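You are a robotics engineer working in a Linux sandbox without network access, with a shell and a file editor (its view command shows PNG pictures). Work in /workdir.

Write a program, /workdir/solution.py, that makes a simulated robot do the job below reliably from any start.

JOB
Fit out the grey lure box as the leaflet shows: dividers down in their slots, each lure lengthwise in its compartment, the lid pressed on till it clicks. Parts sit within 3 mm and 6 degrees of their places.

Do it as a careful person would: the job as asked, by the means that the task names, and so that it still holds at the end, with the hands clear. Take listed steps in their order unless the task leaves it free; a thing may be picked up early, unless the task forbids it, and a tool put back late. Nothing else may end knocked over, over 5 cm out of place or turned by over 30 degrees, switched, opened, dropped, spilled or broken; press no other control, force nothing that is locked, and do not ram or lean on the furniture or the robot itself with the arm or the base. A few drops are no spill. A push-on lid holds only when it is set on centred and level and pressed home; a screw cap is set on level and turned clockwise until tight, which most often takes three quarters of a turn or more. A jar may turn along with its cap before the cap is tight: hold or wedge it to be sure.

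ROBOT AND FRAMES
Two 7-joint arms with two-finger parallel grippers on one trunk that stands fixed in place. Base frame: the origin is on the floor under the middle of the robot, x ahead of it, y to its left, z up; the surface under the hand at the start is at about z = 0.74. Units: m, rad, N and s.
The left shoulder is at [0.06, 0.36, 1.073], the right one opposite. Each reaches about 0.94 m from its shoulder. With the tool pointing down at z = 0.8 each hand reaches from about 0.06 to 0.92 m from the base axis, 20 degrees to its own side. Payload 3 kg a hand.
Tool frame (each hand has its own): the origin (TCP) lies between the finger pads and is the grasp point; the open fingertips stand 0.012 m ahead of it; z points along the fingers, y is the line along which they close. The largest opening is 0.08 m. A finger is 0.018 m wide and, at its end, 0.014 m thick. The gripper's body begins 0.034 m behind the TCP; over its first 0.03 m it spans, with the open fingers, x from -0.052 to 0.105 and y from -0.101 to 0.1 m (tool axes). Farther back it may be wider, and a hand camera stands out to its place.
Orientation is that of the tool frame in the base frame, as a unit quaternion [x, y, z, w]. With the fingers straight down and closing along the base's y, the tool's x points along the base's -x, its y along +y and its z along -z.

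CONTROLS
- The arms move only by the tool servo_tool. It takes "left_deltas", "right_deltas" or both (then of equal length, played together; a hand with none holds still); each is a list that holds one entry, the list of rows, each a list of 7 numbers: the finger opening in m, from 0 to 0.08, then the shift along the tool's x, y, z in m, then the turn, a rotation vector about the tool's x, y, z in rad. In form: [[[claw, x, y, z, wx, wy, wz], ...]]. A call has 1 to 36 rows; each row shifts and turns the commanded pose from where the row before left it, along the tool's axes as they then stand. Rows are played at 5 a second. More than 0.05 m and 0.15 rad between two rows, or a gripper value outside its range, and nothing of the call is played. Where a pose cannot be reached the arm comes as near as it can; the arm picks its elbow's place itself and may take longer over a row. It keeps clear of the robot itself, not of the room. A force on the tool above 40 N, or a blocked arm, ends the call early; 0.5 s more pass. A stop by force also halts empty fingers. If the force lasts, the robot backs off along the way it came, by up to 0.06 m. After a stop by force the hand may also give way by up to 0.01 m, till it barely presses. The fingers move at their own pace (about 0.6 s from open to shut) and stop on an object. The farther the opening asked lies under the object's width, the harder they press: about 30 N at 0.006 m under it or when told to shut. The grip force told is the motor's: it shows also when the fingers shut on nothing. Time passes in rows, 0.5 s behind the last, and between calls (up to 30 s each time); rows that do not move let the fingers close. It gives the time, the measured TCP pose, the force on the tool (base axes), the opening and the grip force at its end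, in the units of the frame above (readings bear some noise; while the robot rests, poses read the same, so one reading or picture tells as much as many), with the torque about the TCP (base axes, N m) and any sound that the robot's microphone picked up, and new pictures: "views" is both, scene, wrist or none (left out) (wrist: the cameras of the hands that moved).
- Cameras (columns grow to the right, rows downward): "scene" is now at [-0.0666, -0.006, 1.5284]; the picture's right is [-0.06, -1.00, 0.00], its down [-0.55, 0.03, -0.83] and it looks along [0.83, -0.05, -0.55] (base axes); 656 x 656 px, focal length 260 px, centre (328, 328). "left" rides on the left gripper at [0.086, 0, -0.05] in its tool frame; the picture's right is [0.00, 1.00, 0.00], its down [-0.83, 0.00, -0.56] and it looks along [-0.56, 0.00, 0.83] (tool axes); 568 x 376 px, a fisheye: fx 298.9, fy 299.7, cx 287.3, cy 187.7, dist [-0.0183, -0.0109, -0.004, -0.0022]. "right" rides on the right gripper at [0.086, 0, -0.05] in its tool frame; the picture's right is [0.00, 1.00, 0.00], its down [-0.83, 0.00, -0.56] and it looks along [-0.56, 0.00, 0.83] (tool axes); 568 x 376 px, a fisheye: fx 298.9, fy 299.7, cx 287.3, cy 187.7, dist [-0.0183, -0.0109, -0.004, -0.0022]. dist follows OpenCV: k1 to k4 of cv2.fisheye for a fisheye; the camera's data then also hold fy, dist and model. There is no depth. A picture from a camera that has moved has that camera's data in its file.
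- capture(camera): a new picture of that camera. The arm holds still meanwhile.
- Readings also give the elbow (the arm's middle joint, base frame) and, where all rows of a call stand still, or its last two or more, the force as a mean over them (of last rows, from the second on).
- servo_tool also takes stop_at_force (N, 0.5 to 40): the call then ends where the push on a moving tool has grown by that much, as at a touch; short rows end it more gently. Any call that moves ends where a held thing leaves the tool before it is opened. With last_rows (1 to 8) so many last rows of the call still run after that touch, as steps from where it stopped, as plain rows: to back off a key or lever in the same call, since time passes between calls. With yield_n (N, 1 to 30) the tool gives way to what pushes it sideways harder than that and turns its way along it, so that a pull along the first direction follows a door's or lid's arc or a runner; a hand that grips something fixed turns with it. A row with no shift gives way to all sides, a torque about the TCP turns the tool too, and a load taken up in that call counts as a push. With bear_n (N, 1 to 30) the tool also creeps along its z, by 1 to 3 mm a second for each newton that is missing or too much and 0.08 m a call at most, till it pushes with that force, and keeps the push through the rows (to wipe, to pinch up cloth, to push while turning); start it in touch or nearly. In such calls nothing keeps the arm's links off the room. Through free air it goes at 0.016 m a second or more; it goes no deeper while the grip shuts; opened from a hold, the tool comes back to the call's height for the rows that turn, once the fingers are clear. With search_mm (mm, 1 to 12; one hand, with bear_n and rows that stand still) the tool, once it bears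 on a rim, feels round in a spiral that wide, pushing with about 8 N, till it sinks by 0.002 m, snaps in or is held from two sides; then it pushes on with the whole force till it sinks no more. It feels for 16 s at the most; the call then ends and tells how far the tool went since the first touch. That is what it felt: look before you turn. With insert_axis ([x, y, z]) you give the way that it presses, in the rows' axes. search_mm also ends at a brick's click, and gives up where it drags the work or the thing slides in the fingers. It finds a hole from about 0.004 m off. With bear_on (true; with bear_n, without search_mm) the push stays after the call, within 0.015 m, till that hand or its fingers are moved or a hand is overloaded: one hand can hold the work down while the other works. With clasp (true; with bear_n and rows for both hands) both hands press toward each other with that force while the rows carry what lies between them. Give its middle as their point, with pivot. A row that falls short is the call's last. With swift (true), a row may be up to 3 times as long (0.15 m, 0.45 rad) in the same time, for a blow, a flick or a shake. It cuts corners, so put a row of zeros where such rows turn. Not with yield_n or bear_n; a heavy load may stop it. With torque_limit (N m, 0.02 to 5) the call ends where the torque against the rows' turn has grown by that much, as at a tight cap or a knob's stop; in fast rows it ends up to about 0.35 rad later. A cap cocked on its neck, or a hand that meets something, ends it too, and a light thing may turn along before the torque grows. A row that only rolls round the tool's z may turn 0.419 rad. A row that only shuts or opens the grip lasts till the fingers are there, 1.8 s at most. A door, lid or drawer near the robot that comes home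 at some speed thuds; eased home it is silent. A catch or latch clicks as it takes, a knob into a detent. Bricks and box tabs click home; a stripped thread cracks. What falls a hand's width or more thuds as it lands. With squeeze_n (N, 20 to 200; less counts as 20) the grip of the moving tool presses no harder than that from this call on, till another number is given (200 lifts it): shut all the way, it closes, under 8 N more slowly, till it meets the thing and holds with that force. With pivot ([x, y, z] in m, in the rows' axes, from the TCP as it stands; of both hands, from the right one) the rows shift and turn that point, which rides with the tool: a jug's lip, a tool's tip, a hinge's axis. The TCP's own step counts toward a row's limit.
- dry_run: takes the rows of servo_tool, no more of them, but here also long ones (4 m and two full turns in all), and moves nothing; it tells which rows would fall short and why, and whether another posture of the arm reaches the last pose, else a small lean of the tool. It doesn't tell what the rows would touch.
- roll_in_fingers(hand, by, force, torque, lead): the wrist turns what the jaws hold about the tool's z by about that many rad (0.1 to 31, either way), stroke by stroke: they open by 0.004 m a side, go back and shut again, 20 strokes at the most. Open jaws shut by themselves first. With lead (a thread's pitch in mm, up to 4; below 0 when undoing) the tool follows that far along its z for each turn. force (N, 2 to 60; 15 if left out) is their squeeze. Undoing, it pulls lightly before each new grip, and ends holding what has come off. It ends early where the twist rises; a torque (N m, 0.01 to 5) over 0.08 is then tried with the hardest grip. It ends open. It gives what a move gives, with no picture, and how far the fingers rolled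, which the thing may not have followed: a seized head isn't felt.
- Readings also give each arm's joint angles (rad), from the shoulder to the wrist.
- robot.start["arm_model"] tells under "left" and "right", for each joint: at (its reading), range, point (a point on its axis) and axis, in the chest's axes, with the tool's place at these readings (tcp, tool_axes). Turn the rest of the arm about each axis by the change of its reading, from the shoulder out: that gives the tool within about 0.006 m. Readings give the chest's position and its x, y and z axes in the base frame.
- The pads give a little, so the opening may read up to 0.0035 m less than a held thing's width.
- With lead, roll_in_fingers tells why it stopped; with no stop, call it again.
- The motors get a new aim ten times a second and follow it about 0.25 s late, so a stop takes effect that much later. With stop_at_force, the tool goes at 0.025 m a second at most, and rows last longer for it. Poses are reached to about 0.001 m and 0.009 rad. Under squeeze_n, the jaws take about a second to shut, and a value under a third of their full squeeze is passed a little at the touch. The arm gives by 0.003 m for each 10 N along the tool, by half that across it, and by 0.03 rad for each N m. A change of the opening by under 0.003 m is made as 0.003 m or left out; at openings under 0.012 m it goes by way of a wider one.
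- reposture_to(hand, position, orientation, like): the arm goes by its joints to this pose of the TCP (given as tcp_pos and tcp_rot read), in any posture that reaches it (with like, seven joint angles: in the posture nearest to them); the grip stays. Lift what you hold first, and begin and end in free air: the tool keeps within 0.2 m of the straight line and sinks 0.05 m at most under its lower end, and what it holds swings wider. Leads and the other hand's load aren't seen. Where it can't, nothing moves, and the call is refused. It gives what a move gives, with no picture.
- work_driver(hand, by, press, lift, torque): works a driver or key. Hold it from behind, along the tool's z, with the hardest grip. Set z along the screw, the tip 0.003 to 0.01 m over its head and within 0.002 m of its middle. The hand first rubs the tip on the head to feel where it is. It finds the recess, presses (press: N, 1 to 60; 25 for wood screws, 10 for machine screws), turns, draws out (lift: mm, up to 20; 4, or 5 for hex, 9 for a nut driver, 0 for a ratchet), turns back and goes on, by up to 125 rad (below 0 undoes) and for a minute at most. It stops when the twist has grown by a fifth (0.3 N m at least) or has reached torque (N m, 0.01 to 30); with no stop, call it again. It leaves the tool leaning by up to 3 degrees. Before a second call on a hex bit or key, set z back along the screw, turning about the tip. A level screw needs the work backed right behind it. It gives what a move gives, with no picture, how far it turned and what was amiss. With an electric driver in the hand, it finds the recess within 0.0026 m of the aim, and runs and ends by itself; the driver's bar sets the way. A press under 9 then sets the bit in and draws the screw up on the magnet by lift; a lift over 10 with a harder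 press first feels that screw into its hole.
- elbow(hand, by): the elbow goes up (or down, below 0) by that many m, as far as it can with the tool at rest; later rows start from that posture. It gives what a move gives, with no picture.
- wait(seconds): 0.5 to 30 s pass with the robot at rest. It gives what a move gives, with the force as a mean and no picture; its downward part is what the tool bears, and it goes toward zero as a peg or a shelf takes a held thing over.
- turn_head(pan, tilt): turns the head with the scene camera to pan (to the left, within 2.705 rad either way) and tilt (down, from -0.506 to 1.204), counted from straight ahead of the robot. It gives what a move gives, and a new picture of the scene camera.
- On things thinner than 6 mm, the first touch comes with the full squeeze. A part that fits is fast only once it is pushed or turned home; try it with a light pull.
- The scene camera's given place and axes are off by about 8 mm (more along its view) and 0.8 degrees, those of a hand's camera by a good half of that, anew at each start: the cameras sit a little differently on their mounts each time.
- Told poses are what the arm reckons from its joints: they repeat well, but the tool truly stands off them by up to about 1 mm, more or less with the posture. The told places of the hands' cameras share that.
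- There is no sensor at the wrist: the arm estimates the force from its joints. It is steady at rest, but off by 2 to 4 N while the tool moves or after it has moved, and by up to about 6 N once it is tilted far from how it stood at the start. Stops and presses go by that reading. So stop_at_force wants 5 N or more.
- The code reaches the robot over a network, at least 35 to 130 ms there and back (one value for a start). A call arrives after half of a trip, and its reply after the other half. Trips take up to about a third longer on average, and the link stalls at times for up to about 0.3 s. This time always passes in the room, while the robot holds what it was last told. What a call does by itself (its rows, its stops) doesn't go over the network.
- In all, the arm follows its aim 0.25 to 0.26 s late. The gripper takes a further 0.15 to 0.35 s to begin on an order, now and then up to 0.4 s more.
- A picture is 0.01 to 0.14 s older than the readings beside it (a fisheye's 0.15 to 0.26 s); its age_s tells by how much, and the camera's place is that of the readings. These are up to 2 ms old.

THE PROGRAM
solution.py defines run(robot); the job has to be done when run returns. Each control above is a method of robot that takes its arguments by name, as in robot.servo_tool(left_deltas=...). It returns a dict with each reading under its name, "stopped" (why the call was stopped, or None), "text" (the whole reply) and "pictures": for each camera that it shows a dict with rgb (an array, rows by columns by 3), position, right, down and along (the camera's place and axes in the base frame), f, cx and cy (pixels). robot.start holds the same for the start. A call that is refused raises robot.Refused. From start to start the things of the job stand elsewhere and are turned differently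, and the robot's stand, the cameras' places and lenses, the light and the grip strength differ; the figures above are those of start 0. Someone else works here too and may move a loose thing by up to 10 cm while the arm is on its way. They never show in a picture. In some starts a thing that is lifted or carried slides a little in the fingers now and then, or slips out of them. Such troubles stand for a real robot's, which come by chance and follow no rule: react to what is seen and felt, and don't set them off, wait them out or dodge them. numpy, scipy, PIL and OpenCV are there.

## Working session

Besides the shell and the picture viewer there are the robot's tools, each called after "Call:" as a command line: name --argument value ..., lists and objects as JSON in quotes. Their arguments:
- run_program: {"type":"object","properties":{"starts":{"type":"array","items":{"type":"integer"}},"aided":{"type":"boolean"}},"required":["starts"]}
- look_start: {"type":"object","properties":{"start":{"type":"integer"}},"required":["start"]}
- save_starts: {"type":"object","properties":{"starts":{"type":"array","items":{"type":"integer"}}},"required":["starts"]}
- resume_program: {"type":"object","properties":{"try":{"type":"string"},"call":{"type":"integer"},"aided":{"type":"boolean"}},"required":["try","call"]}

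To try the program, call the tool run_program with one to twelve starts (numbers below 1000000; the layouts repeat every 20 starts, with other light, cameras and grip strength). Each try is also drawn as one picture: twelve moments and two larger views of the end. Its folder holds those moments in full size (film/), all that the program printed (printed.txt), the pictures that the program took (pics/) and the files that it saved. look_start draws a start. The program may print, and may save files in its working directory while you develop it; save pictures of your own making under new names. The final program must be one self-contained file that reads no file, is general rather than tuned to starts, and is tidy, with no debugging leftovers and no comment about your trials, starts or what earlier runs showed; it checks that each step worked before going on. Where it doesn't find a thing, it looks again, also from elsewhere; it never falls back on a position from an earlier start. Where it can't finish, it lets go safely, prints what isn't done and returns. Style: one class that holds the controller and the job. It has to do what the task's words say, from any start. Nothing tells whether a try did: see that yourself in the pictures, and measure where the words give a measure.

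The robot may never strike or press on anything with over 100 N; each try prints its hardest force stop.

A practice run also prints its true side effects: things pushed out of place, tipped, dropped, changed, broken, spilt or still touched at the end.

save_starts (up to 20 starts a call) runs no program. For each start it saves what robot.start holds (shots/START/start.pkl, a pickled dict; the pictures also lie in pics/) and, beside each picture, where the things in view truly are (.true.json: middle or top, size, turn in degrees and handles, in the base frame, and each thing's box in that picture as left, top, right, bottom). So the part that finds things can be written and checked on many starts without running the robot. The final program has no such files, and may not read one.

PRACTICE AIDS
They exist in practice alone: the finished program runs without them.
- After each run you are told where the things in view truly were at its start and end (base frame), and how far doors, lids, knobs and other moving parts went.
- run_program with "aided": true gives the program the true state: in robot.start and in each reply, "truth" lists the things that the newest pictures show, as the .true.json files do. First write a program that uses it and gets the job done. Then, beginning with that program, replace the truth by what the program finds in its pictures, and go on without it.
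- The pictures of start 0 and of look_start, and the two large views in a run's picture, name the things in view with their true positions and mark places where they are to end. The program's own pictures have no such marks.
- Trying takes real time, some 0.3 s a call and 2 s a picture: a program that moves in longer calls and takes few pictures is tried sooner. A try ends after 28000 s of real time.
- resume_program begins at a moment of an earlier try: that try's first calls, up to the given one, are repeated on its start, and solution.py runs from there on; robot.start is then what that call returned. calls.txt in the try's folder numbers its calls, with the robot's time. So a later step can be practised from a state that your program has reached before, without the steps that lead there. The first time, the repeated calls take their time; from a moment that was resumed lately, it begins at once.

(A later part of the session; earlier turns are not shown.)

```bash
cd /workdir && cat src/d_pic.py src/e_find.py
```

```text
    # ------------------------------------------------------------------ pictures

    def told_mount(self, hand):
        """The camera's place and rotation vector in the tool frame, as the robot tells them."""
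        picture, pose = self.reading["pictures"][hand], self.pose(hand)
        axes = self.axes(pose).T @ np.array([picture[key] for key in ("right", "down", "along")]).T
        return np.r_[self.to_tool(pose, picture["position"]), Rotation.from_matrix(axes).as_rotvec()]

    def look(self):
        """Takes a picture with the working hand, which must be at rest."""
        picture = self.robot.capture(camera=self.hand)["pictures"][self.hand]
        rgb = cv2.GaussianBlur(np.asarray(picture["rgb"], np.float32), (0, 0), 0.6)
        view = SimpleNamespace(hand=self.hand, lens=picture, pose=self.pose(), gap=self.gap(),
                               rgb=rgb * self.balance.get(self.hand, np.float32(1)), maps={})
        view.open = self.open_field(view)
        return view

    def open_field(self, view):
        """The mask of the pixels that neither the lens's edge nor a finger hides."""
        rows, columns = view.rgb.shape[:2]
        mask = np.zeros((rows, columns), np.float32)
        cv2.circle(mask, (int(view.lens["cx"]), int(view.lens["cy"])), int(view.lens["f"]), 1, -1)
        mask[:3] = mask[-8:] = mask[:, :3] = mask[:, -3:] = 0
        pad = self.grid([-10, 10], [0, 17], [-7, 10])
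        shank = np.r_[self.grid([-10, 10], [9, 17], [-6]), self.grid([-12, 12], [25, 40], [-34])]
        for side in (1, -1):
            for block in (pad, shank):
                points = (block * MM + [0, view.gap / 2, 0]) * [1, side, 1]
                pixels = self.project(view, self.from_tool(view.pose, points))
                cv2.fillConvexPoly(mask, cv2.convexHull(np.rint(pixels).astype(np.int32)), 0)
        return mask

    def to_camera(self, view, points, mount=None):
        mount = self.mount[view.hand] if mount is None else mount
        return (self.to_tool(view.pose, points) - mount[:3]) @ cv2.Rodrigues(mount[3:])[0]

    def project(self, view, points, mount=None):
        """The pixels at which the fisheye shows points of the base frame."""
        seen, lens = self.to_camera(view, points, mount), view.lens
        radius = np.maximum(np.hypot(seen[..., 0], seen[..., 1]), 1e-9)
        angle = np.minimum(np.arctan2(radius, seen[..., 2]), 1.4)
        scale = angle * np.polyval([*lens["dist"][::-1], 1], angle ** 2) / radius
        return seen[..., :2] * scale[..., None] * [lens["f"], lens["fy"]] + [lens["cx"], lens["cy"]]

    @staticmethod
    def sample(image, pixels):
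        spots = np.ascontiguousarray(pixels.reshape(len(pixels), -1, 2), np.float32)
        values = cv2.remap(image, spots, None, cv2.INTER_LINEAR, borderMode=cv2.BORDER_REPLICATE)
        return values.reshape(pixels.shape[:-1] + image.shape[2:])

    def colour_map(self, view, name):
        """Per pixel: how much it is of a paint, how warm it is, or the log of its blue."""
        if name not in view.maps:
            red, blue, top = view.rgb[..., 0], view.rgb[..., 2], view.rgb.max(-1)
            if name == "warmth":
                result = (red - blue) / (red + blue + 10)
            elif name == "rim":
                result = np.log(blue + 8)
            elif name == "black":
                usual = np.median(top[view.open > 0])
                warmth = np.clip(self.colour_map(view, "warmth"), 0, 0.15)
                colour = np.clip((top - view.rgb.min(-1)) / (top + 10) - 0.25, 0, 0.3)
                result = np.clip(np.log((usual + 8) / (top + 8)) - 4 * warmth - 4 * colour + 0.2, -0.5, 2)
            else:
                hue, spread, least, full = self.PAINTS[name]
                off = self.wrap(cv2.cvtColor(view.rgb, cv2.COLOR_RGB2HSV)[..., 0] - hue, 360)
                saturation = (top - view.rgb.min(-1)) / (top + 8)
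                result = np.clip((saturation - least) / (full - least), 0, 1) * np.exp(-(off / spread) ** 4)
            view.maps[name] = result.astype(np.float32)
        return view.maps[name]

    def plan_view(self, view, frame, size, step):
        """A level grid of points about a frame, with their pixels and whether they are in sight."""
        xs, ys = (np.arange(-side / 2, side / 2, step) for side in size)
        points = self.place(frame, self.grid(xs, ys, [0])).reshape(len(xs), len(ys), 3)
        pixels = self.project(view, points)
        return points, pixels, self.sample(view.open, pixels) > 0.5

    # ------------------------------------------------------------------ fitting edges

    def cross_lines(self, view, points, ahead, outside):
        """The pixels of points on edges, and the edges' normals in the picture towards outside."""
        pixels = self.project(view, points)
        along = self.project(view, ahead) - pixels
        normals = along[:, ::-1] * [1, -1] / np.maximum(np.linalg.norm(along, axis=1), 1e-9)[:, None]
        flip = np.sign(((self.project(view, outside) - pixels) * normals).sum(1))
        return pixels, normals * flip[:, None]

    def slopes(self, image, pixels, normals, reach, span):
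        """The slope of an image across each edge, every quarter pixel, averaged along the edge."""
        offsets = np.arange(-reach - 3, reach + 3.01, 0.25)[:, None, None]
        sweep = np.linspace(-span, span, 5)[:, None] * (normals[:, None, None, ::-1] * [1, -1])
        spots = pixels[:, None, None] + offsets * normals[:, None, None] + sweep
        return 4 * gaussian_filter1d(self.sample(image, spots).mean(2), 2.5, axis=1, order=1)[:, 12:-12]

    def strongest(self, view, score, least, points, pixels, normals, in_sight=None):
        """Picks the best peak across each edge and keeps the edges that have a clear one."""
        best = np.clip(score.argmax(1), 1, score.shape[1] - 2)
        before, peak, after = (score[np.arange(len(best)), best + step] for step in (-1, 0, 1))
        fine = np.clip((before - after) / np.minimum(2 * (before - 2 * peak + after), -1e-9), -1, 1)
        offset = (best + fine - (score.shape[1] - 1) / 2) / 4
        if in_sight is None:
            in_sight = self.sample(view.open, pixels[None])[0] > 0.5
        keep = in_sight & (peak > least) & (peak >= np.maximum(before, after))
        return SimpleNamespace(view=view, points=points[keep], normals=normals[keep],
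                               pixels=(pixels + normals * offset[:, None])[keep], tried=in_sight.sum())

    def misfit(self, edges, points, mount=None):
        return ((self.project(edges.view, points, mount) - edges.pixels) * edges.normals).sum(1)

    @staticmethod
    def solve(misfit, guess, prior, spread, noise):
        """Robust least squares; a value with no spread stays at its prior."""
        spread = np.asarray(spread, float)
        free = spread > 0

        def values(steps):
            result = np.array(prior, float)
            result[free] += steps * spread[free]
            return result

        def cost(steps):
            errors = misfit(values(steps)) / noise
            return np.r_[np.sign(errors) * np.sqrt(np.log1p(errors ** 2)), steps]

        return values(least_squares(cost, (guess - prior)[free] / spread[free], max_nfev=12).x)

    # ------------------------------------------------------------------ cameras

    def finger_marks(self, gap):
        """Points on the dark pads' edges in the tool frame, with the ways along and across them."""
        marks = ([((9, 10.2, z), (0, 0, 1), (0, 1, 0)) for z in (-2, 1, 4, 6)]
                 + [((9, y, 8.5), (0, 1, 0), (0, 0, 1)) for y in (4, 6, 8)]
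                 + [((x, 10, -6.2), (1, 0, 0), (0, 0, -1)) for x in (-5, -1, 3, 6)])
        marks = np.array(marks) * MM
        marks[:, 0, 1] += gap / 2
        return np.r_[marks, marks * [1, -1, 1]].transpose(1, 0, 2)

    def finger_edges(self, view, reach):
        points, along, across = self.finger_marks(view.gap)
        pixels, normals = self.cross_lines(
            view, *(self.from_tool(view.pose, p) for p in (points, points + along, points + across)))
        score = self.slopes(view.rgb.mean(-1), pixels, normals, reach, 2)
        return self.strongest(view, score, 3, points, pixels, normals, np.ones(len(points), bool))

    def place_camera(self, view):
        """Finds where the camera sits from the open fingers, and its white balance from their grey."""
        points, _, across = self.finger_marks(view.gap)
        shifts = self.grid(*[np.arange(-14, 14.1) * MM] * 3)[:, None]
        shade = np.log(view.rgb.mean(-1) + 8)
        light, dark = (self.sample(shade, self.project(view, self.from_tool(view.pose, p - shifts)))
                       for p in (points + across, points - across))
        contrast = np.sqrt(np.maximum(light - dark, 0)).sum(1)
        self.mount[view.hand][:3] += shifts[contrast.argmax(), 0]
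        grey = self.grid([9 * MM], np.array([-1, 1]) * (view.gap / 2 + 12.7 * MM), np.arange(-3, 7) * MM)
        colour = self.sample(view.rgb, self.project(view, self.from_tool(view.pose, grey))[None])[0].mean(0)
        self.balance[view.hand] = colour.mean() / colour

    def refine_camera(self, views, box):
        """Fits the camera's mount to the fingers and to the level rim of the box."""
        hand = views[0].hand
        prior = np.r_[self.mount[hand], np.tile(box, len(views))]
        spread = np.r_[[5 * MM] * 3, [0.6 * DEG] * 3, [20 * MM, 20 * MM, 2 * MM, 5 * DEG] * len(views)]
        state = prior
        for reach in (8, 4, 2, 2):
            rims = [self.rim_edges(view, pose, reach) for view, pose in zip(views, state[6:].reshape(-1, 4))]
            fingers = [self.finger_edges(view, reach) for view in views]

            def misfit(values):
                return np.concatenate(
                    [self.misfit(edges, self.place(pose, edges.points), values[:6])
                     for edges, pose in zip(rims, values[6:].reshape(-1, 4))]
                    + [self.misfit(edges, self.from_tool(edges.view.pose, edges.points), values[:6])
                       for edges in fingers])

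            state = self.solve(misfit, state, prior, spread, reach / 5)
            self.mount[hand] = state[:6].copy()

    # ------------------------------------------------------------------ seeing the box

    def rim_edges(self, view, box, reach):
        """Finds the tops of the box's walls, which show as light bands."""
        lengthwise = self.grid([-self.RIM_X, -self.RIB_X, self.RIB_X, self.RIM_X],
                               np.outer([-1, 1], [12, 23, 46, 56, 69, 82, 95]).ravel() * MM, [0])
        ends = self.grid(np.add.outer([-44.5, 0, 44.5], [-12, -4, 4, 12]).ravel() * MM,
                         [-self.RIM_Y, self.RIM_Y], [0])
        points = np.r_[lengthwise, ends]
        across = np.repeat([[1, 0, 0], [0, 1, 0]], [len(lengthwise), len(ends)], axis=0)
        half = across * np.where(np.abs(points[:, :1]) == self.RIB_X, 1.25 * MM, 1.0 * MM)
        pixels, normals = self.cross_lines(
            view, *(self.place(box, p) for p in (points, points + half[:, [1, 0, 2]], points + half)))
        rise, fall = (side * self.slopes(self.colour_map(view, "rim"),
                                         self.project(view, self.place(box, points - side * half)),
                                         normals, reach, 4) for side in (1, -1))
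        score = rise + fall + 2 * np.sqrt(np.maximum(rise, 0) * np.maximum(fall, 0))
        return self.strongest(view, score, 0.05, points, pixels, normals)

    def fit_box(self, view, guess):
        """The box's pose near a guess, or None where the picture doesn't bear it out."""
        box = guess
        for reach in (14, 6, 3, 2):
            edges = self.rim_edges(view, box, reach)
            box = self.solve(lambda pose: self.misfit(edges, self.place(pose, edges.points)),
                             box, guess, [10 * MM, 10 * MM, 2 * MM, 5 * DEG], reach / 5)
        good = np.abs(self.misfit(edges, self.place(box, edges.points))) < 1
        at_ends = np.abs(edges.points[:, 1]) == self.RIM_Y
        return box if good.sum() > max(0.55 * edges.tried, 15) and good[at_ends].sum() >= 4 else None

    def spot_box(self, view):
        """Searches a whole picture for a grey patch on the board that fits the box's rim."""
        step = 3 * MM
        frame = np.array([0.6, 0, self.RIM - self.BOX[2] / 2, 0])
        points, pixels, in_sight = self.plan_view(view, frame, (0.8, 1.2), step)
        warmth = np.clip(self.sample(self.colour_map(view, "warmth"), pixels), 0, 0.1)
        warmth = np.where(in_sight, warmth, 0.05).astype(np.float32)
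        span = np.arange(-55, 56) * step
        window = self.grid(span, span, [0]).reshape(len(span), len(span), 3)
        turns, scores = np.arange(-90, 90, 4) * DEG, []
        for turn in turns:
            inner, gap, outer = (self.covers(np.array([0, 0, 0, turn]), self.BOX, window, margin * MM)
                                 for margin in (0, 12, 30))
            ring = outer & ~gap
            scores.append(cv2.filter2D(warmth, -1, (ring / ring.sum() - inner / inner.sum()).astype(np.float32)))
        scores = np.array(scores)
        for _ in range(3):
            turn, row, column = np.unravel_index(scores.argmax(), scores.shape)
            guess = np.r_[points[row, column, :2], self.RIM, turns[turn]]
            for nudge in self.grid([0, -1, 1], [0, -1, 1], [0]) * 12 * MM:
                box = self.fit_box(view, guess + np.r_[nudge, 0])
                if box is not None:
                    return box
            scores[:, np.linalg.norm(points[..., :2] - guess[:2], axis=-1) < 0.05] = -1
        return None

    def spot_board(self, view):
        """The pose of the board's top: the rectangle that holds most of the colour round the box."""
        step, fits = 2 * MM, []
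        for turn in np.arange(-12, 12.1) * DEG:
            frame = np.r_[self.box[:2], self.TABLE + self.BOARD[2], self.box[3] + turn]
            points, pixels, in_sight = self.plan_view(view, frame, self.BOARD[:2] + 0.35, step)
            warmth = self.sample(self.colour_map(view, "warmth"), pixels)
            ring = self.covers(self.box, self.BOX, points, 0.03) & ~self.covers(self.box, self.BOX, points, 0.015)
            alike = np.abs(warmth / np.median(warmth[ring]) - 1) < 0.6
            score = cv2.blur(np.where(alike, 1.0, -1.0) * in_sight, np.rint(self.BOARD[1::-1] / step).astype(int),
                             borderType=cv2.BORDER_CONSTANT)
            fits.append((score.max(), np.r_[points.reshape(-1, 3)[score.argmax()], frame[3]]))
        return max(fits, key=lambda fit: fit[0])[1]

    # ------------------------------------------------------------------ seeing the loose parts

    def outline(self, view, part, pose):
        """Points of a part that lie on its outline in the picture, with their pixels and normals."""
        seen = self.to_camera(view, self.place(pose, part.points))
        flat = (seen[:, :2] / np.maximum(seen[:, 2:], 1e-3)).astype(np.float32)
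        hull = cv2.convexHull(flat, returnPoints=False)[:, 0]
        hull = np.r_[hull, hull[0]]
        run = np.r_[0, np.cumsum(np.linalg.norm(np.diff(flat[hull], axis=0), axis=1))]
        marks = (np.arange(72) + 0.5) / 72 * run[-1]
        points, ahead = (np.stack([np.interp(at, run, axis) for axis in part.points[hull].T], 1)
                         for at in (marks, marks + run[-1] / 500))
        shown = points[:, 2] > part.hidden
        points, ahead = points[shown], ahead[shown]
        return (points, *self.cross_lines(view, *(self.place(pose, p) for p in (points, ahead, points * 1.1))))

    def contrast(self, view, part, pose, width):
        """How much more of the part's paint lies just inside its outline than just outside."""
        _, pixels, normals = self.outline(view, part, pose)
        in_sight = self.sample(view.open, pixels[None])[0] > 0.5
        steps = np.array([-1, -0.5, 0.5, 1])[:, None, None] * width
        paint = self.sample(self.colour_map(view, part.paint), pixels + steps * normals)
        return np.clip(paint[:2].mean(0) - paint[2:].mean(0), -0.3, 0.8)[in_sight].sum() / max(in_sight.sum(), 24)

    def fit_part(self, view, part, guess, spread=(15 * MM, 15 * MM, 0, 20 * DEG)):
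        """Fits a part's outline near a guess; gives the pose and the share of the outline that fits."""
        pose = guess
        for reach in (10, 6, 3, 3):
            points, pixels, normals = self.outline(view, part, pose)
            score = -self.slopes(self.colour_map(view, part.paint), pixels, normals, reach, 1)
            edges = self.strongest(view, score, 0.05, points, pixels, normals)
            pose = self.solve(lambda value: self.misfit(edges, self.place(value, edges.points)),
                              pose, guess, spread, reach / 4)
        errors = self.misfit(edges, self.place(pose, edges.points))
        return pose, np.exp(-(errors / 1.5) ** 2).sum() / max(edges.tried, 24)

    def spot_parts(self, view, part, ground, size, field):
        """The poses of all such parts on a level rectangle and in a mask of pixels, surest first."""
        step = 1.5 * MM
        points, pixels, _ = self.plan_view(view, ground + [0, 0, part.middle, 0], size, step)
        mask = self.sample(self.colour_map(view, part.paint) * field, pixels) > 0.5
        mask = cv2.morphologyEx(mask.astype(np.uint8), cv2.MORPH_CLOSE, np.ones((3, 3), np.uint8))
        count, labels, stats, _ = cv2.connectedComponentsWithStats(mask)
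        found = []
        for label in range(1, count):
            if not 0.25 * np.prod(part.size[:2]) < stats[label, cv2.CC_STAT_AREA] * step ** 2 < 0.004:
                continue
            middle = points[labels == label].mean(0)
            guesses = [np.r_[middle, turn] for turn in np.arange(-90, 90, 12) * DEG]
            guess = max(guesses, key=lambda pose: self.contrast(view, part, pose, 5))
            pose, share = max((self.fit_part(view, part, guess + [0, 0, 0, turn]) for turn in (0, np.pi)),
                              key=lambda fit: fit[1])
            contrast = self.contrast(view, part, pose, 4)
            if min(share, contrast) > 0.3 and share + contrast > 0.9:
                found.append((share + contrast, pose))
        return [pose for _, pose in sorted(found, key=lambda fit: -fit[0])]

    def loose_parts(self, view, name):
        """The poses of the parts of that name which are seen on the board round the box."""
        edges = self.grid(*(np.linspace(-half, half, 9) for half in self.BOX[:2] / 2), [0, -self.BOX[2]])
        box = np.rint(self.project(view, self.place(self.box, edges))).astype(np.int32)
        field = cv2.fillConvexPoly(view.open.copy(), cv2.convexHull(box), 0)
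        found = self.spot_parts(view, self.parts[name], self.board, self.BOARD[:2] + 0.04, field)
        if name == "black" and "lid" in self.seen:
            found = [pose for pose in found if not self.covers(self.seen["lid"], self.HANDLE, pose[:3], 0.01)]
        return found

    def packed_lure(self, view, name):
        """The pose of a lure in its compartment, or None if it isn't there."""
        part, goal = self.parts[name], self.goal_of(name)
        if name == "black":
            pose, share = self.trace_part(view, part, goal, 1.5 * MM, 4 * DEG)
            pose, share = self.trace_part(view, part, pose, 0.3 * MM, 0.6 * DEG)
            return pose if share > 0.65 else None
        floor = goal - [0, 0, part.middle, 0]
        found = self.spot_parts(view, part, floor, (part.size[0] + 0.03, 0.05), view.open)
        return found[0] if found else None

    def trace_part(self, view, part, guess, shift, turn):
        """Tries poses in steps round a guess for the outline that follows any edges best.

        It finds a dark part among shadows, where its edges may as well be light as dark.
        """
        shade = np.log(view.rgb.max(-1) + 8)
        slope = np.dstack([cv2.Sobel(shade, cv2.CV_32F, *order) / 8 for order in ((1, 0), (0, 1))])
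        steps = np.arange(-8, 9)
        shifts, fits = self.grid(steps, steps, [0]) * shift, []
        for pose in guess + np.outer(steps, [0, 0, 0, turn]):
            points, _, normals = self.outline(view, part, pose)
            slopes = self.sample(slope, self.project(view, self.place(pose, points) + shifts[:, None]))
            across, along = (np.abs((slopes * way).sum(-1)) for way in (normals, normals[:, ::-1] * [1, -1]))
            score = np.tanh(np.maximum(across - along, 0) / 0.05).mean(1)
            fits.append((pose + np.r_[shifts[score.argmax()], 0], score.max()))
        return max(fits, key=lambda fit: fit[1])

    def divider_foot(self, view, depth):
        """The middle of the held divider's lower edge in the tool frame, from its rounded corner."""
        xs, ys = np.arange(-10, 10, 0.1) * MM, np.arange(-4, 4.1, 0.2) * MM
        corner = self.grid(xs + self.DIVIDER_CORNER, ys, [depth]).reshape(len(xs), len(ys), 3)
        colour = self.sample(view.rgb, self.project(view, self.from_tool(view.pose, corner)))
        paint = np.maximum(colour[..., 0] - colour[..., 2], 0)
        end = gaussian_filter1d(paint.max(1), 5, order=1).argmin()
        across = (paint[max(end - 40, 0):end + 1] ** 2).sum(0)
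        return np.array([xs[end], across @ ys / max(across.sum(), 1e-6), depth])

    # ------------------------------------------------------------------ looking for things

    def look_at(self, spot, height, back, pitch=0.0):
        """Takes a picture from so high over a spot and so far towards the robot."""
        pose = np.array([0, 0, 0, 0, pitch, 0])
        pose[:3] = spot[:3] + [-back, 0, height] - self.from_tool(pose, self.mount[self.hand][:3])
        self.go(pose)
        return self.look()

    def look_into_box(self, spot):
        """Looks steeply down at a spot in the box, and notes where the box is."""
        view = self.look_at(self.at_height(self.RIM, spot), 0.12, 0.03, 12 * DEG)
        self.see_box(view)
        return view

    def see_box(self, view):
        box = self.fit_box(view, self.at_height(self.RIM, self.box))
        if box is None:
            raise RuntimeError("the box is not where it was last seen")
        self.box = box

    def find_box(self):
        """Finds the box from high up; gives that picture. On first use it calibrates the camera."""
        self.opening[self.hand] = 0.08
        spots = [] if self.box is None else [self.box[:2]]
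        for spot in spots + [(0.48, 0.05), (0.58, -0.1), (0.58, 0.2), (0.4, -0.15), (0.4, 0.25)]:
            view = self.look_at(np.r_[spot, self.RIM], 0.29, 0.15)
            fresh = self.hand not in self.balance
            if fresh:
                self.place_camera(view)
                view = self.look()
            box = self.spot_box(view)
            if box is not None:
                break
        else:
            raise RuntimeError("the box is not in sight")
        self.box = box
        if self.hand not in self.calibrated:
            views = [self.look_at(box, 0.15, 0.07, 12 * DEG), self.look_at(box, 0.13, 0.14, -12 * DEG),
                     self.look_at(box, 0.29, 0.14)]
            self.refine_camera(views, box)
            self.calibrated.add(self.hand)
            view = views[-1]
            self.see_box(view)
        return view

    def note_parts(self, view):
        """Notes where a picture shows the lid and the loose lures; gives the names of those."""
        found = {}
        for name in ["lid", *self.LURES]:
            for pose in self.loose_parts(view, name)[:1]:
                self.seen[name] = found[name] = pose
        return found

    def find(self, name):
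        """Looks for a loose part where it was last seen, then from higher up all over the board."""
        looks = [(self.seen[name], 0.17)] if name in self.seen else []
        looks += [(self.place(self.board, [x, y, 0]), 0.28) for x in (0, 0.08) for y in (-0.2, 0, 0.2)]
        for spot, height in looks:
            self.use(spot)
            view = self.look_at(spot, height, height / 2)
            found = self.loose_parts(view, name)
            if found:
                self.note_parts(view)
                self.seen[name] = found[0]
                return found[0]
        raise RuntimeError(f"no loose {name} is in sight")
```

```bash
cd /workdir && cat src/f_hand.py src/g_job.py; cat dev.sh devfoot.py
```

```text
    # ------------------------------------------------------------------ handling parts

    def grasp_pose(self, part, pose):
        """The hand's pose that grips a part across its length, with the wrist turned the easy way."""
        easy = -30 * DEG * self.SIDE[self.hand]
        return np.r_[self.place(pose, part.grip), easy + self.wrap(pose[3] - easy, np.pi), 0, 0]

    def pick_up(self, name, pose):
        """Grips a part and lifts it; gives its pose and the hand's as they were at the grip."""
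        part = self.parts[name]
        self.opening[self.hand] = part.opening
        for _ in range(4):
            above = self.grasp_pose(part, pose)
            self.go(self.at_height(max(above[2] + 0.05, self.CLEAR), above))
            view = self.look()
            pose, share = self.fit_part(view, part, pose)
            if share < 0.35 or self.contrast(view, part, pose, 4) < 0.3:
                raise RuntimeError(f"the {name} is not where it was last seen")
            grasp = self.grasp_pose(part, pose)
            if np.linalg.norm((grasp - view.pose)[:2]) < 3 * MM and abs(grasp[3] - view.pose[3]) < 3 * DEG:
                break
        else:
            raise RuntimeError(f"the hand does not get over the {name}")
        if self.move(grasp, 15 * MM, stop_at_force=8):
            raise RuntimeError(f"the fingers met something on their way to the {name}")
        self.set_fingers(0)
        self.taken_from = self.pose()
        if not part.gaps[0] < self.gap() < part.gaps[1]:
            raise RuntimeError(f"the fingers missed the {name}")
        return pose

    def seat_in_hand(self, view, part, expected):
        """The middle of a held part in the tool frame; it is a trouble if that isn't as expected."""
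        guess = np.r_[self.from_tool(view.pose, expected[:3]), view.pose[3] + expected[3]]
        pose, share = self.fit_part(view, part, guess)
        return np.r_[self.to_tool(view.pose, pose[:3]), expected[3]], share

    def carry(self, goal):
        self.go(goal)
        if not self.holding():
            raise RuntimeError("the part left the fingers")

    def release(self):
        self.set_fingers(self.gap() + 12 * MM)
        self.taken_from = None

    def let_go(self):
        """Sets whatever the hand holds down where it was taken, and lifts the hand clear."""
        if self.holding() and self.taken_from is not None:
            if np.linalg.norm((self.pose() - self.taken_from)[:3]) > 5 * MM:
                self.rise(max(self.pose()[2], self.taken_from[2] + 0.05))
                for _ in range(2):
                    self.move(self.at_height(self.pose()[2], self.taken_from))
                self.lower(self.taken_from[2], 8)
        self.release()
        self.rise(self.CLEAR + 0.02)

    def drag(self, name, pose, goal):
        """Slides a lure to a goal under the shut fingertips."""
        way = (goal - pose)[:3] * [1, 1, 0]
        start = pose[:3] + way * min(0.5, 5 * MM / max(np.linalg.norm(way), 1e-6))
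        end = self.place(goal, self.local(pose, start))
        turn = self.wrap(goal[3] - pose[3])
        top = pose[2] + self.parts[name].size[2] / 2 + self.FINGERTIP
        self.opening[self.hand] = 0.0
        self.go(np.r_[start[:2], self.CLEAR, self.box[3] - turn / 2, 0, 0])
        self.go(np.r_[start[:2], self.CLEAR - 5 * MM, self.box[3] - turn / 2, 0, 0])
        if not self.lower(top - 5 * MM, 5, 3 * MM) or self.pose()[2] > top + 8 * MM:
            raise RuntimeError(f"the fingertips did not come down on the {name} lure")
        self.move(self.pose() - [0, 0, 1.2 * MM, 0, 0, 0])
        self.move(self.pose() + np.r_[(end - start)[:2], 0, turn, 0, 0], 3 * MM, stop_at_force=15)
        self.rise()

    def obstacles(self, name):
        """The rectangles of all that stands round a lure, as pose and size."""
        things = [(self.box, self.BOX)] + [(pose, (0.05, 0.044)) for pose in self.rack]
        return things + [(pose, self.LID if other == "lid" else self.parts[other].size)
                         for other, pose in self.seen.items() if other not in (name, "divider")]

    def has_room(self, name, pose, shifts, margin):
        """Tells for each shift of a lure whether the hand could grip it there."""
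        part = self.parts[name]
        grasp, shifts = self.grasp_pose(part, pose), shifts[:, None]
        tips, shanks = (self.from_tool(grasp, self.grid([-0.01, 0, 0.01], np.linspace(-half, half, 9), [0])) + shifts
                        for half in part.opening / 2 + np.array([15, 27]) * MM)
        body = self.from_tool(grasp, self.grid([-0.052, 0.105], [-0.101, 0.101], [0])) + shifts
        blocked = self.covers(self.box, self.BOX, shanks, margin)
        blocked |= ~self.covers(self.board, self.BOARD, tips, -margin) & (self.local(self.board, tips)[..., 0] < 0)
        for thing, size in self.obstacles(name):
            blocked |= self.covers(thing, size, tips, margin)
        # The leaflet leans back from just behind the board.
        at_leaflet = self.local(self.board, body)[..., 0] > self.BOARD[0] / 2 + 0.04 - margin
        return ~blocked.any(1) & ~at_leaflet.any(1)

    def free_spot(self, name, pose):
        """The nearest pose with room for the hand that a lure can be slid to."""
        part, steps = self.parts[name], np.arange(-0.15, 0.15, 0.005)
        shifts = self.grid(steps, steps, [0])
        shifts = shifts[self.has_room(name, pose, shifts, 4 * MM)]
        body = self.place(pose, part.points[::7] * 0.8)
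        for shift in sorted(shifts, key=np.linalg.norm):
            swept = body + np.linspace(0.2, 1, 12)[:, None, None] * shift
            if self.covers(self.board, self.BOARD, swept[-1]).all() and not any(
                    self.covers(thing, size, swept).any() for thing, size in self.obstacles(name)):
                return pose + np.r_[shift, 0]
        raise RuntimeError(f"there is no room to grip the {name} lure")

    def way_to_compartment(self, name):
        """Places to carry a lure through so that it passes over no other lure's compartment."""
        goal = np.array(self.LURES[name][1]) * MM
        half = np.array([0.09, self.BOX[1] / 2 + self.parts[name].size[0] / 2 + 0.01])
        side = 0 if goal[0] > 0.02 or abs(goal[1]) < 0.02 else 1
        entry = goal.copy()
        entry[side] = np.sign(goal[side]) * half[side]
        start = self.local(self.box, self.pose()[:3])[:2]
        corners = [half * [x, y] for x in (1, -1) for y in (1, -1)]
        ways = [[entry]] + [[one, entry] for one in corners]
        ways += [[one, other, entry] for one in corners for other in corners]

        def cost(way):
            points = np.linspace([start, *way[:-1]], way, 30)
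            over_box = (np.abs(points) < half - 5 * MM).all(-1).mean(0)
            near_edge = (points[..., 0] < -0.07).mean(0)
            return np.linalg.norm(points[-1] - points[0], axis=1) @ (1 + 50 * over_box + 3 * near_edge) + 0.01 * len(way)

        return [self.place(self.box, [*spot, 0]) for spot in [*min(ways, key=cost), goal]]

    # ------------------------------------------------------------------ the steps of the job
    # Each step looks first, and tells whether its work is done; if not, it is called again.

    def survey(self):
        """Moves both hands out of the way and finds the box, the board and the parts."""
        for self.hand in ("right", "left"):
            self.park()
        view = self.find_box()
        self.board = self.spot_board(view)
        self.rack = self.loose_parts(view, "divider")
        self.note_parts(view)
        return True

    def divider_is_down(self, slot):
        goal = self.slot_pose(slot)
        self.use(goal)
        view = self.look_into_box(goal + [0, 0.045 * self.SIDE[self.hand], 0, 0])
        goal = self.slot_pose(slot)
        pose, share = self.fit_part(view, self.parts["divider"], goal, (0, 0, 10 * MM, 0))
        return share > 0.3 and abs(pose[2] - goal[2]) < 3 * MM

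    def set_divider(self, slot):
        if self.rack:
            self.seen.setdefault("divider", self.rack[0])
        divider = self.find("divider")
        self.use(divider, self.slot_pose(slot))
        divider = self.pick_up("divider", divider)
        depth = self.pose()[2] - divider[2] + self.DIVIDER[2] / 2
        height = self.RIM + depth + 10 * MM
        self.carry(self.at_height(height))
        self.carry(np.r_[self.slot_pose(slot)[:2], height, self.box[3], 0, 0])
        for nudge in self.grid([0, 1, -1], [0, 1, -1], [0]) * 0.8 * MM:
            for _ in range(3):
                view = self.look()
                self.see_box(view)
                foot = self.divider_foot(view, depth)
                if abs(foot[0]) > 2.5 * MM:
                    raise RuntimeError("the divider slid in the fingers")
                way = (self.slot_pose(slot)[:3] + nudge - self.from_tool(view.pose, foot))[:2]
                self.carry(np.r_[view.pose[:2] + way, height - 4 * MM, self.box[3], 0, 0])
                if np.linalg.norm(way) < 1 * MM:
                    break
            seat = self.box[2] - self.BOX_DEPTH + depth
            self.lower(seat - 5 * MM, 6)
            if seat + 2.5 * MM < self.pose()[2] < seat + self.BOX_DEPTH - 6 * MM:
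                self.lower(seat - 5 * MM, 15, 2 * MM)
            if self.pose()[2] < seat + 2.5 * MM:
                self.release()
                self.rise()
                return self.divider_is_down(slot)
            self.carry(self.at_height(height))
        raise RuntimeError("the divider does not enter its slot")

    def pack_lure(self, name):
        part = self.parts[name]
        lure = self.find(name)
        self.use(lure, self.goal_of(name))
        if not self.has_room(name, lure, np.zeros((1, 3)), 0)[0]:
            self.drag(name, lure, self.free_spot(name, lure))
            return False
        lure = self.pick_up(name, lure)
        view = self.look()
        expected = np.r_[self.to_tool(view.pose, lure[:3]), np.round((lure[3] - view.pose[3]) / np.pi) * np.pi]
        held, share = self.seat_in_hand(view, part, expected)
        if share < 0.25 or abs(held[0] - expected[0]) > 6 * MM:
            raise RuntimeError(f"the {name} lure lies badly between the fingers")
        head_to_camera = np.cos(held[3]) < 0
        yaw = self.box[3] + (np.pi / 2 if head_to_camera else -np.pi / 2)
        self.carry(self.at_height(self.CLEAR))
        for spot in self.way_to_compartment(name):
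            goal = np.r_[spot[:2], self.CLEAR, yaw, 0, 0]
            goal[:2] -= (self.axes(goal) @ held[:3])[:2]
            self.carry(goal)
        view = self.look()
        self.see_box(view)
        now, share = self.seat_in_hand(view, part, held)
        drop = np.r_[self.goal_of(name)[:2], self.box[2] + 14.5 * MM, yaw, 6 * DEG * (1 if head_to_camera else -1), 0]
        drop[:2] -= (self.axes(drop) @ (expected[:3] * [1, 0, 1]))[:2]
        self.move(drop, 5 * MM, stop_at_force=6)
        self.release()
        self.rise()
        del self.seen[name]
        return self.packed_lure(self.look_into_box(self.goal_of(name)), name) is not None

    def centre_lure(self, name):
        """Slides a packed lure to its place if it lies off it."""
        self.use(self.goal_of(name))
        lure = self.packed_lure(self.look_into_box(self.goal_of(name)), name)
        if lure is None:
            raise RuntimeError(f"the {name} lure is not seen in its compartment")
        goal = self.goal_of(name)
        turn = self.wrap(goal[3] - lure[3], np.pi)
        if np.linalg.norm((goal - lure)[:2]) < 1.5 * MM and abs(turn) < 3 * DEG:
            return True
        self.drag(name, lure, np.r_[goal[:3], lure[3] + turn])
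        return False

    def close_lid(self):
        part = self.parts["lid"]
        handle = self.find("lid")
        self.use(handle, self.box)
        handle = self.pick_up("lid", handle)
        view = self.look()
        held, share = self.seat_in_hand(view, part, np.r_[self.to_tool(view.pose, handle[:3]), 0])
        yaw = self.box[3] + np.pi / 2 * np.sign(view.pose[3] - self.box[3])
        self.carry(self.at_height(self.CLEAR + 0.035))
        over = np.r_[self.box[:2], self.CLEAR + 0.035, yaw, 0, 0]
        self.carry(np.r_[self.from_tool(over, [0.045, 0, 0]), over[3:]])
        view = self.look()
        self.see_box(view)
        now, share = self.seat_in_hand(view, part, held)
        if np.linalg.norm((now - held)[:3]) > 1.5 * MM:
            raise RuntimeError("the lid slid in the fingers")
        shut = self.box[2] + 11.3 * MM + held[2]
        over = np.r_[self.box[:2], shut + 20 * MM, self.box[3] + np.pi / 2 * np.sign(yaw), 0, 0]
        over[:2] -= (self.axes(over) @ held[:3])[:2]
        self.carry(over)
        self.carry(over)
        self.lower(shut - 8 * MM, 6, 3 * MM)
        if self.pose()[2] > shut + 5 * MM:
            raise RuntimeError("the lid does not go over the box's rim")
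        for force in (25, 35):
            if "snap" in self.reading["text"]:
                break
            self.lower(shut - 20 * MM, force, 2 * MM)
        clicked = "snap" in self.reading["text"]
        self.release()
        self.rise(self.CLEAR + 0.05)
        return clicked

    # ------------------------------------------------------------------ the job

    def persist(self, step, *arguments):
        """Repeats a step till it is done. After a trouble it lets go and looks for the box anew."""
        troubled = False
        for _ in range(8):
            try:
                if troubled:
                    self.let_go()
                    self.find_box()
                    troubled = False
                if step(*arguments):
                    return True
            except RuntimeError as trouble:
                print("Trouble:", trouble)
                troubled = True
        return False

    def run(self):
        steps = [("finding the box", self.survey)]
        steps += [(f"divider {number}", self.set_divider, slot) for number, slot in enumerate(self.SLOTS, 1)]
        for name in self.LURES:
            steps += [(f"{name} lure", self.pack_lure, name), (f"centring the {name} lure", self.centre_lure, name)]
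        steps += [("lid", self.close_lid)]
        while steps and self.persist(*steps[0][1:]):
            del steps[0]
        self.let_go()
        self.park()
        print("Not done: " + ", ".join(step[0] for step in steps) if steps else "The box is fitted out.")


def run(robot):
    LureBoxJob(robot).run()
#!/bin/bash
cd /workdir; cat src/[a-z]_*.py devfoot.py $1 > solution.py; python3 -c "import ast;ast.parse(open('solution.py').read())"


# ---- development logging only
import pickle, functools, traceback
_log=open('log.txt','w')
np.set_printoptions(precision=1,suppress=True,linewidth=200)
def _p(*a): print(*a,file=_log,flush=True)
def _f(j,v):
    if isinstance(v,np.ndarray) and v.shape in((4,),(6,)) and j.box is not None and v[2]>0.5:
        return str(np.r_[(v[:2]-j.box[:2])*1000,v[2]*1000,np.degrees(v[3:])])
    if isinstance(v,np.ndarray) and v.size<7: return str(v*1000)
    if isinstance(v,(tuple,list)): return '('+', '.join(_f(j,x) for x in v)+')'
    if isinstance(v,SimpleNamespace): return getattr(v,'paint',None) or 'v%d'%v.n
    if isinstance(v,float): return '%.4g'%v
    return str(v)[:90]
_S=SimpleNamespace(n=0,d=0,truth=None)
def _true(j,view,key,near):
    L=[t for t in (view.truth or []) if key in t['name']]
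    if not L: return ''
    t=min(L,key=lambda t:np.linalg.norm(np.array(t['centre'])-near[:3]))
    bx=[t for t in view.truth if 'grey' in t['name']]
    return 'TRUE est-true %s rel.box %s yaw %s tilt %s z %s'%((near[:3]-t['centre'])*1000,bx and (np.array(t['centre'])-bx[0]['centre'])[:2]*1000,t['yaw'],t['tilt'],t['foot_top_z'])
def _wrap(name,extra=None,pre=False):
    f=getattr(LureBoxJob,name)
    def g(j,*a,**k):
        if pre: _p(' '*_S.d+'>',name,_f(j,a),'t',j.reading['time_s'],j.hand)
        _S.d+=1
        try: r=f(j,*a,**k)
        except Exception as e:
            _S.d-=1; _p(' '*_S.d+'!',name,str(e)[:150]); raise
        _S.d-=1
        if not pre or r is not None: _p(' '*_S.d+('<' if pre else '-'),name,'' if pre else _f(j,a),'=',_f(j,r),extra(j,a,r) if extra else '')
        return r
    setattr(LureBoxJob,name,g)
def _look(j,f=LureBoxJob.look):
    cap=j.robot.capture; got={}
    class R:
        def capture(s,**k): got['r']=cap(**k); return got['r']
    robot=j.robot; j.robot=R()
    try: v=f(j)
    finally: j.robot=robot
    _S.n+=1; v.n=_S.n; v.truth=got['r'].get('truth')
    pickle.dump(dict(pictures=got['r']['pictures'],truth=v.truth,pose=(v.pose[:3],j.axes(v.pose)),gap=v.gap,state={k:getattr(j,k) for k in('mount','balance','box','board','seen','rack')}),open('v%d.pkl'%v.n,'wb'))
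    return v
LureBoxJob.look=_look
KEY=dict(divider='orange',lid='clear')
for n in ('survey','set_divider','pack_lure','centre_lure','close_lid','let_go','drag','divider_is_down','find_box'):
    if hasattr(LureBoxJob,n): _wrap(n,pre=True)
_wrap('find'); _wrap('pick_up',lambda j,a,r:'gap %.4f'%j.gap()); _wrap('free_spot'); _wrap('spot_board')
_wrap('see_box',lambda j,a,r:'%s yaw %.2f '%(j.box[:3]*1000,np.degrees(j.box[3]))+_true(j,a[0],'grey',j.box-[0,0,0.017,0])[:36])
_wrap('packed_lure',lambda j,a,r:'' if r is None else 'err %s '%((r-j.goal_of(a[1]))*[1000,1000,1000,57.3])+_true(j,a[0],a[1],r))
_wrap('seat_in_hand',lambda j,a,r:_true(j,a[0],'clear' if a[1] is j.parts['lid'] else a[1].paint,j.from_tool(a[0].pose,r[0][:3] if isinstance(r,tuple) else r[:3])))
_wrap('divider_foot',lambda j,a,r:_true(j,a[0],'orange',j.from_tool(a[0].pose,r-[0,0,0.0145])))
_wrap('lower',lambda j,a,r:'at %s F %s %s'%(_f(j,j.pose()),j.reading[j.hand+'_force'],[l for l in j.reading['text'].split('\n') if 'heard' in l] or ''))
def _play(j,*a,f=LureBoxJob.play,**k):
    r=f(j,*a,**k); h=[l for l in j.reading['text'].split('\n') if 'heard' in l]
    if h or (r and 'force' not in r) or (r and not k): _p(' '*_S.d+'* play',r,h,_f(j,j.pose()),j.gap())
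    return r
LureBoxJob.play=_play
```

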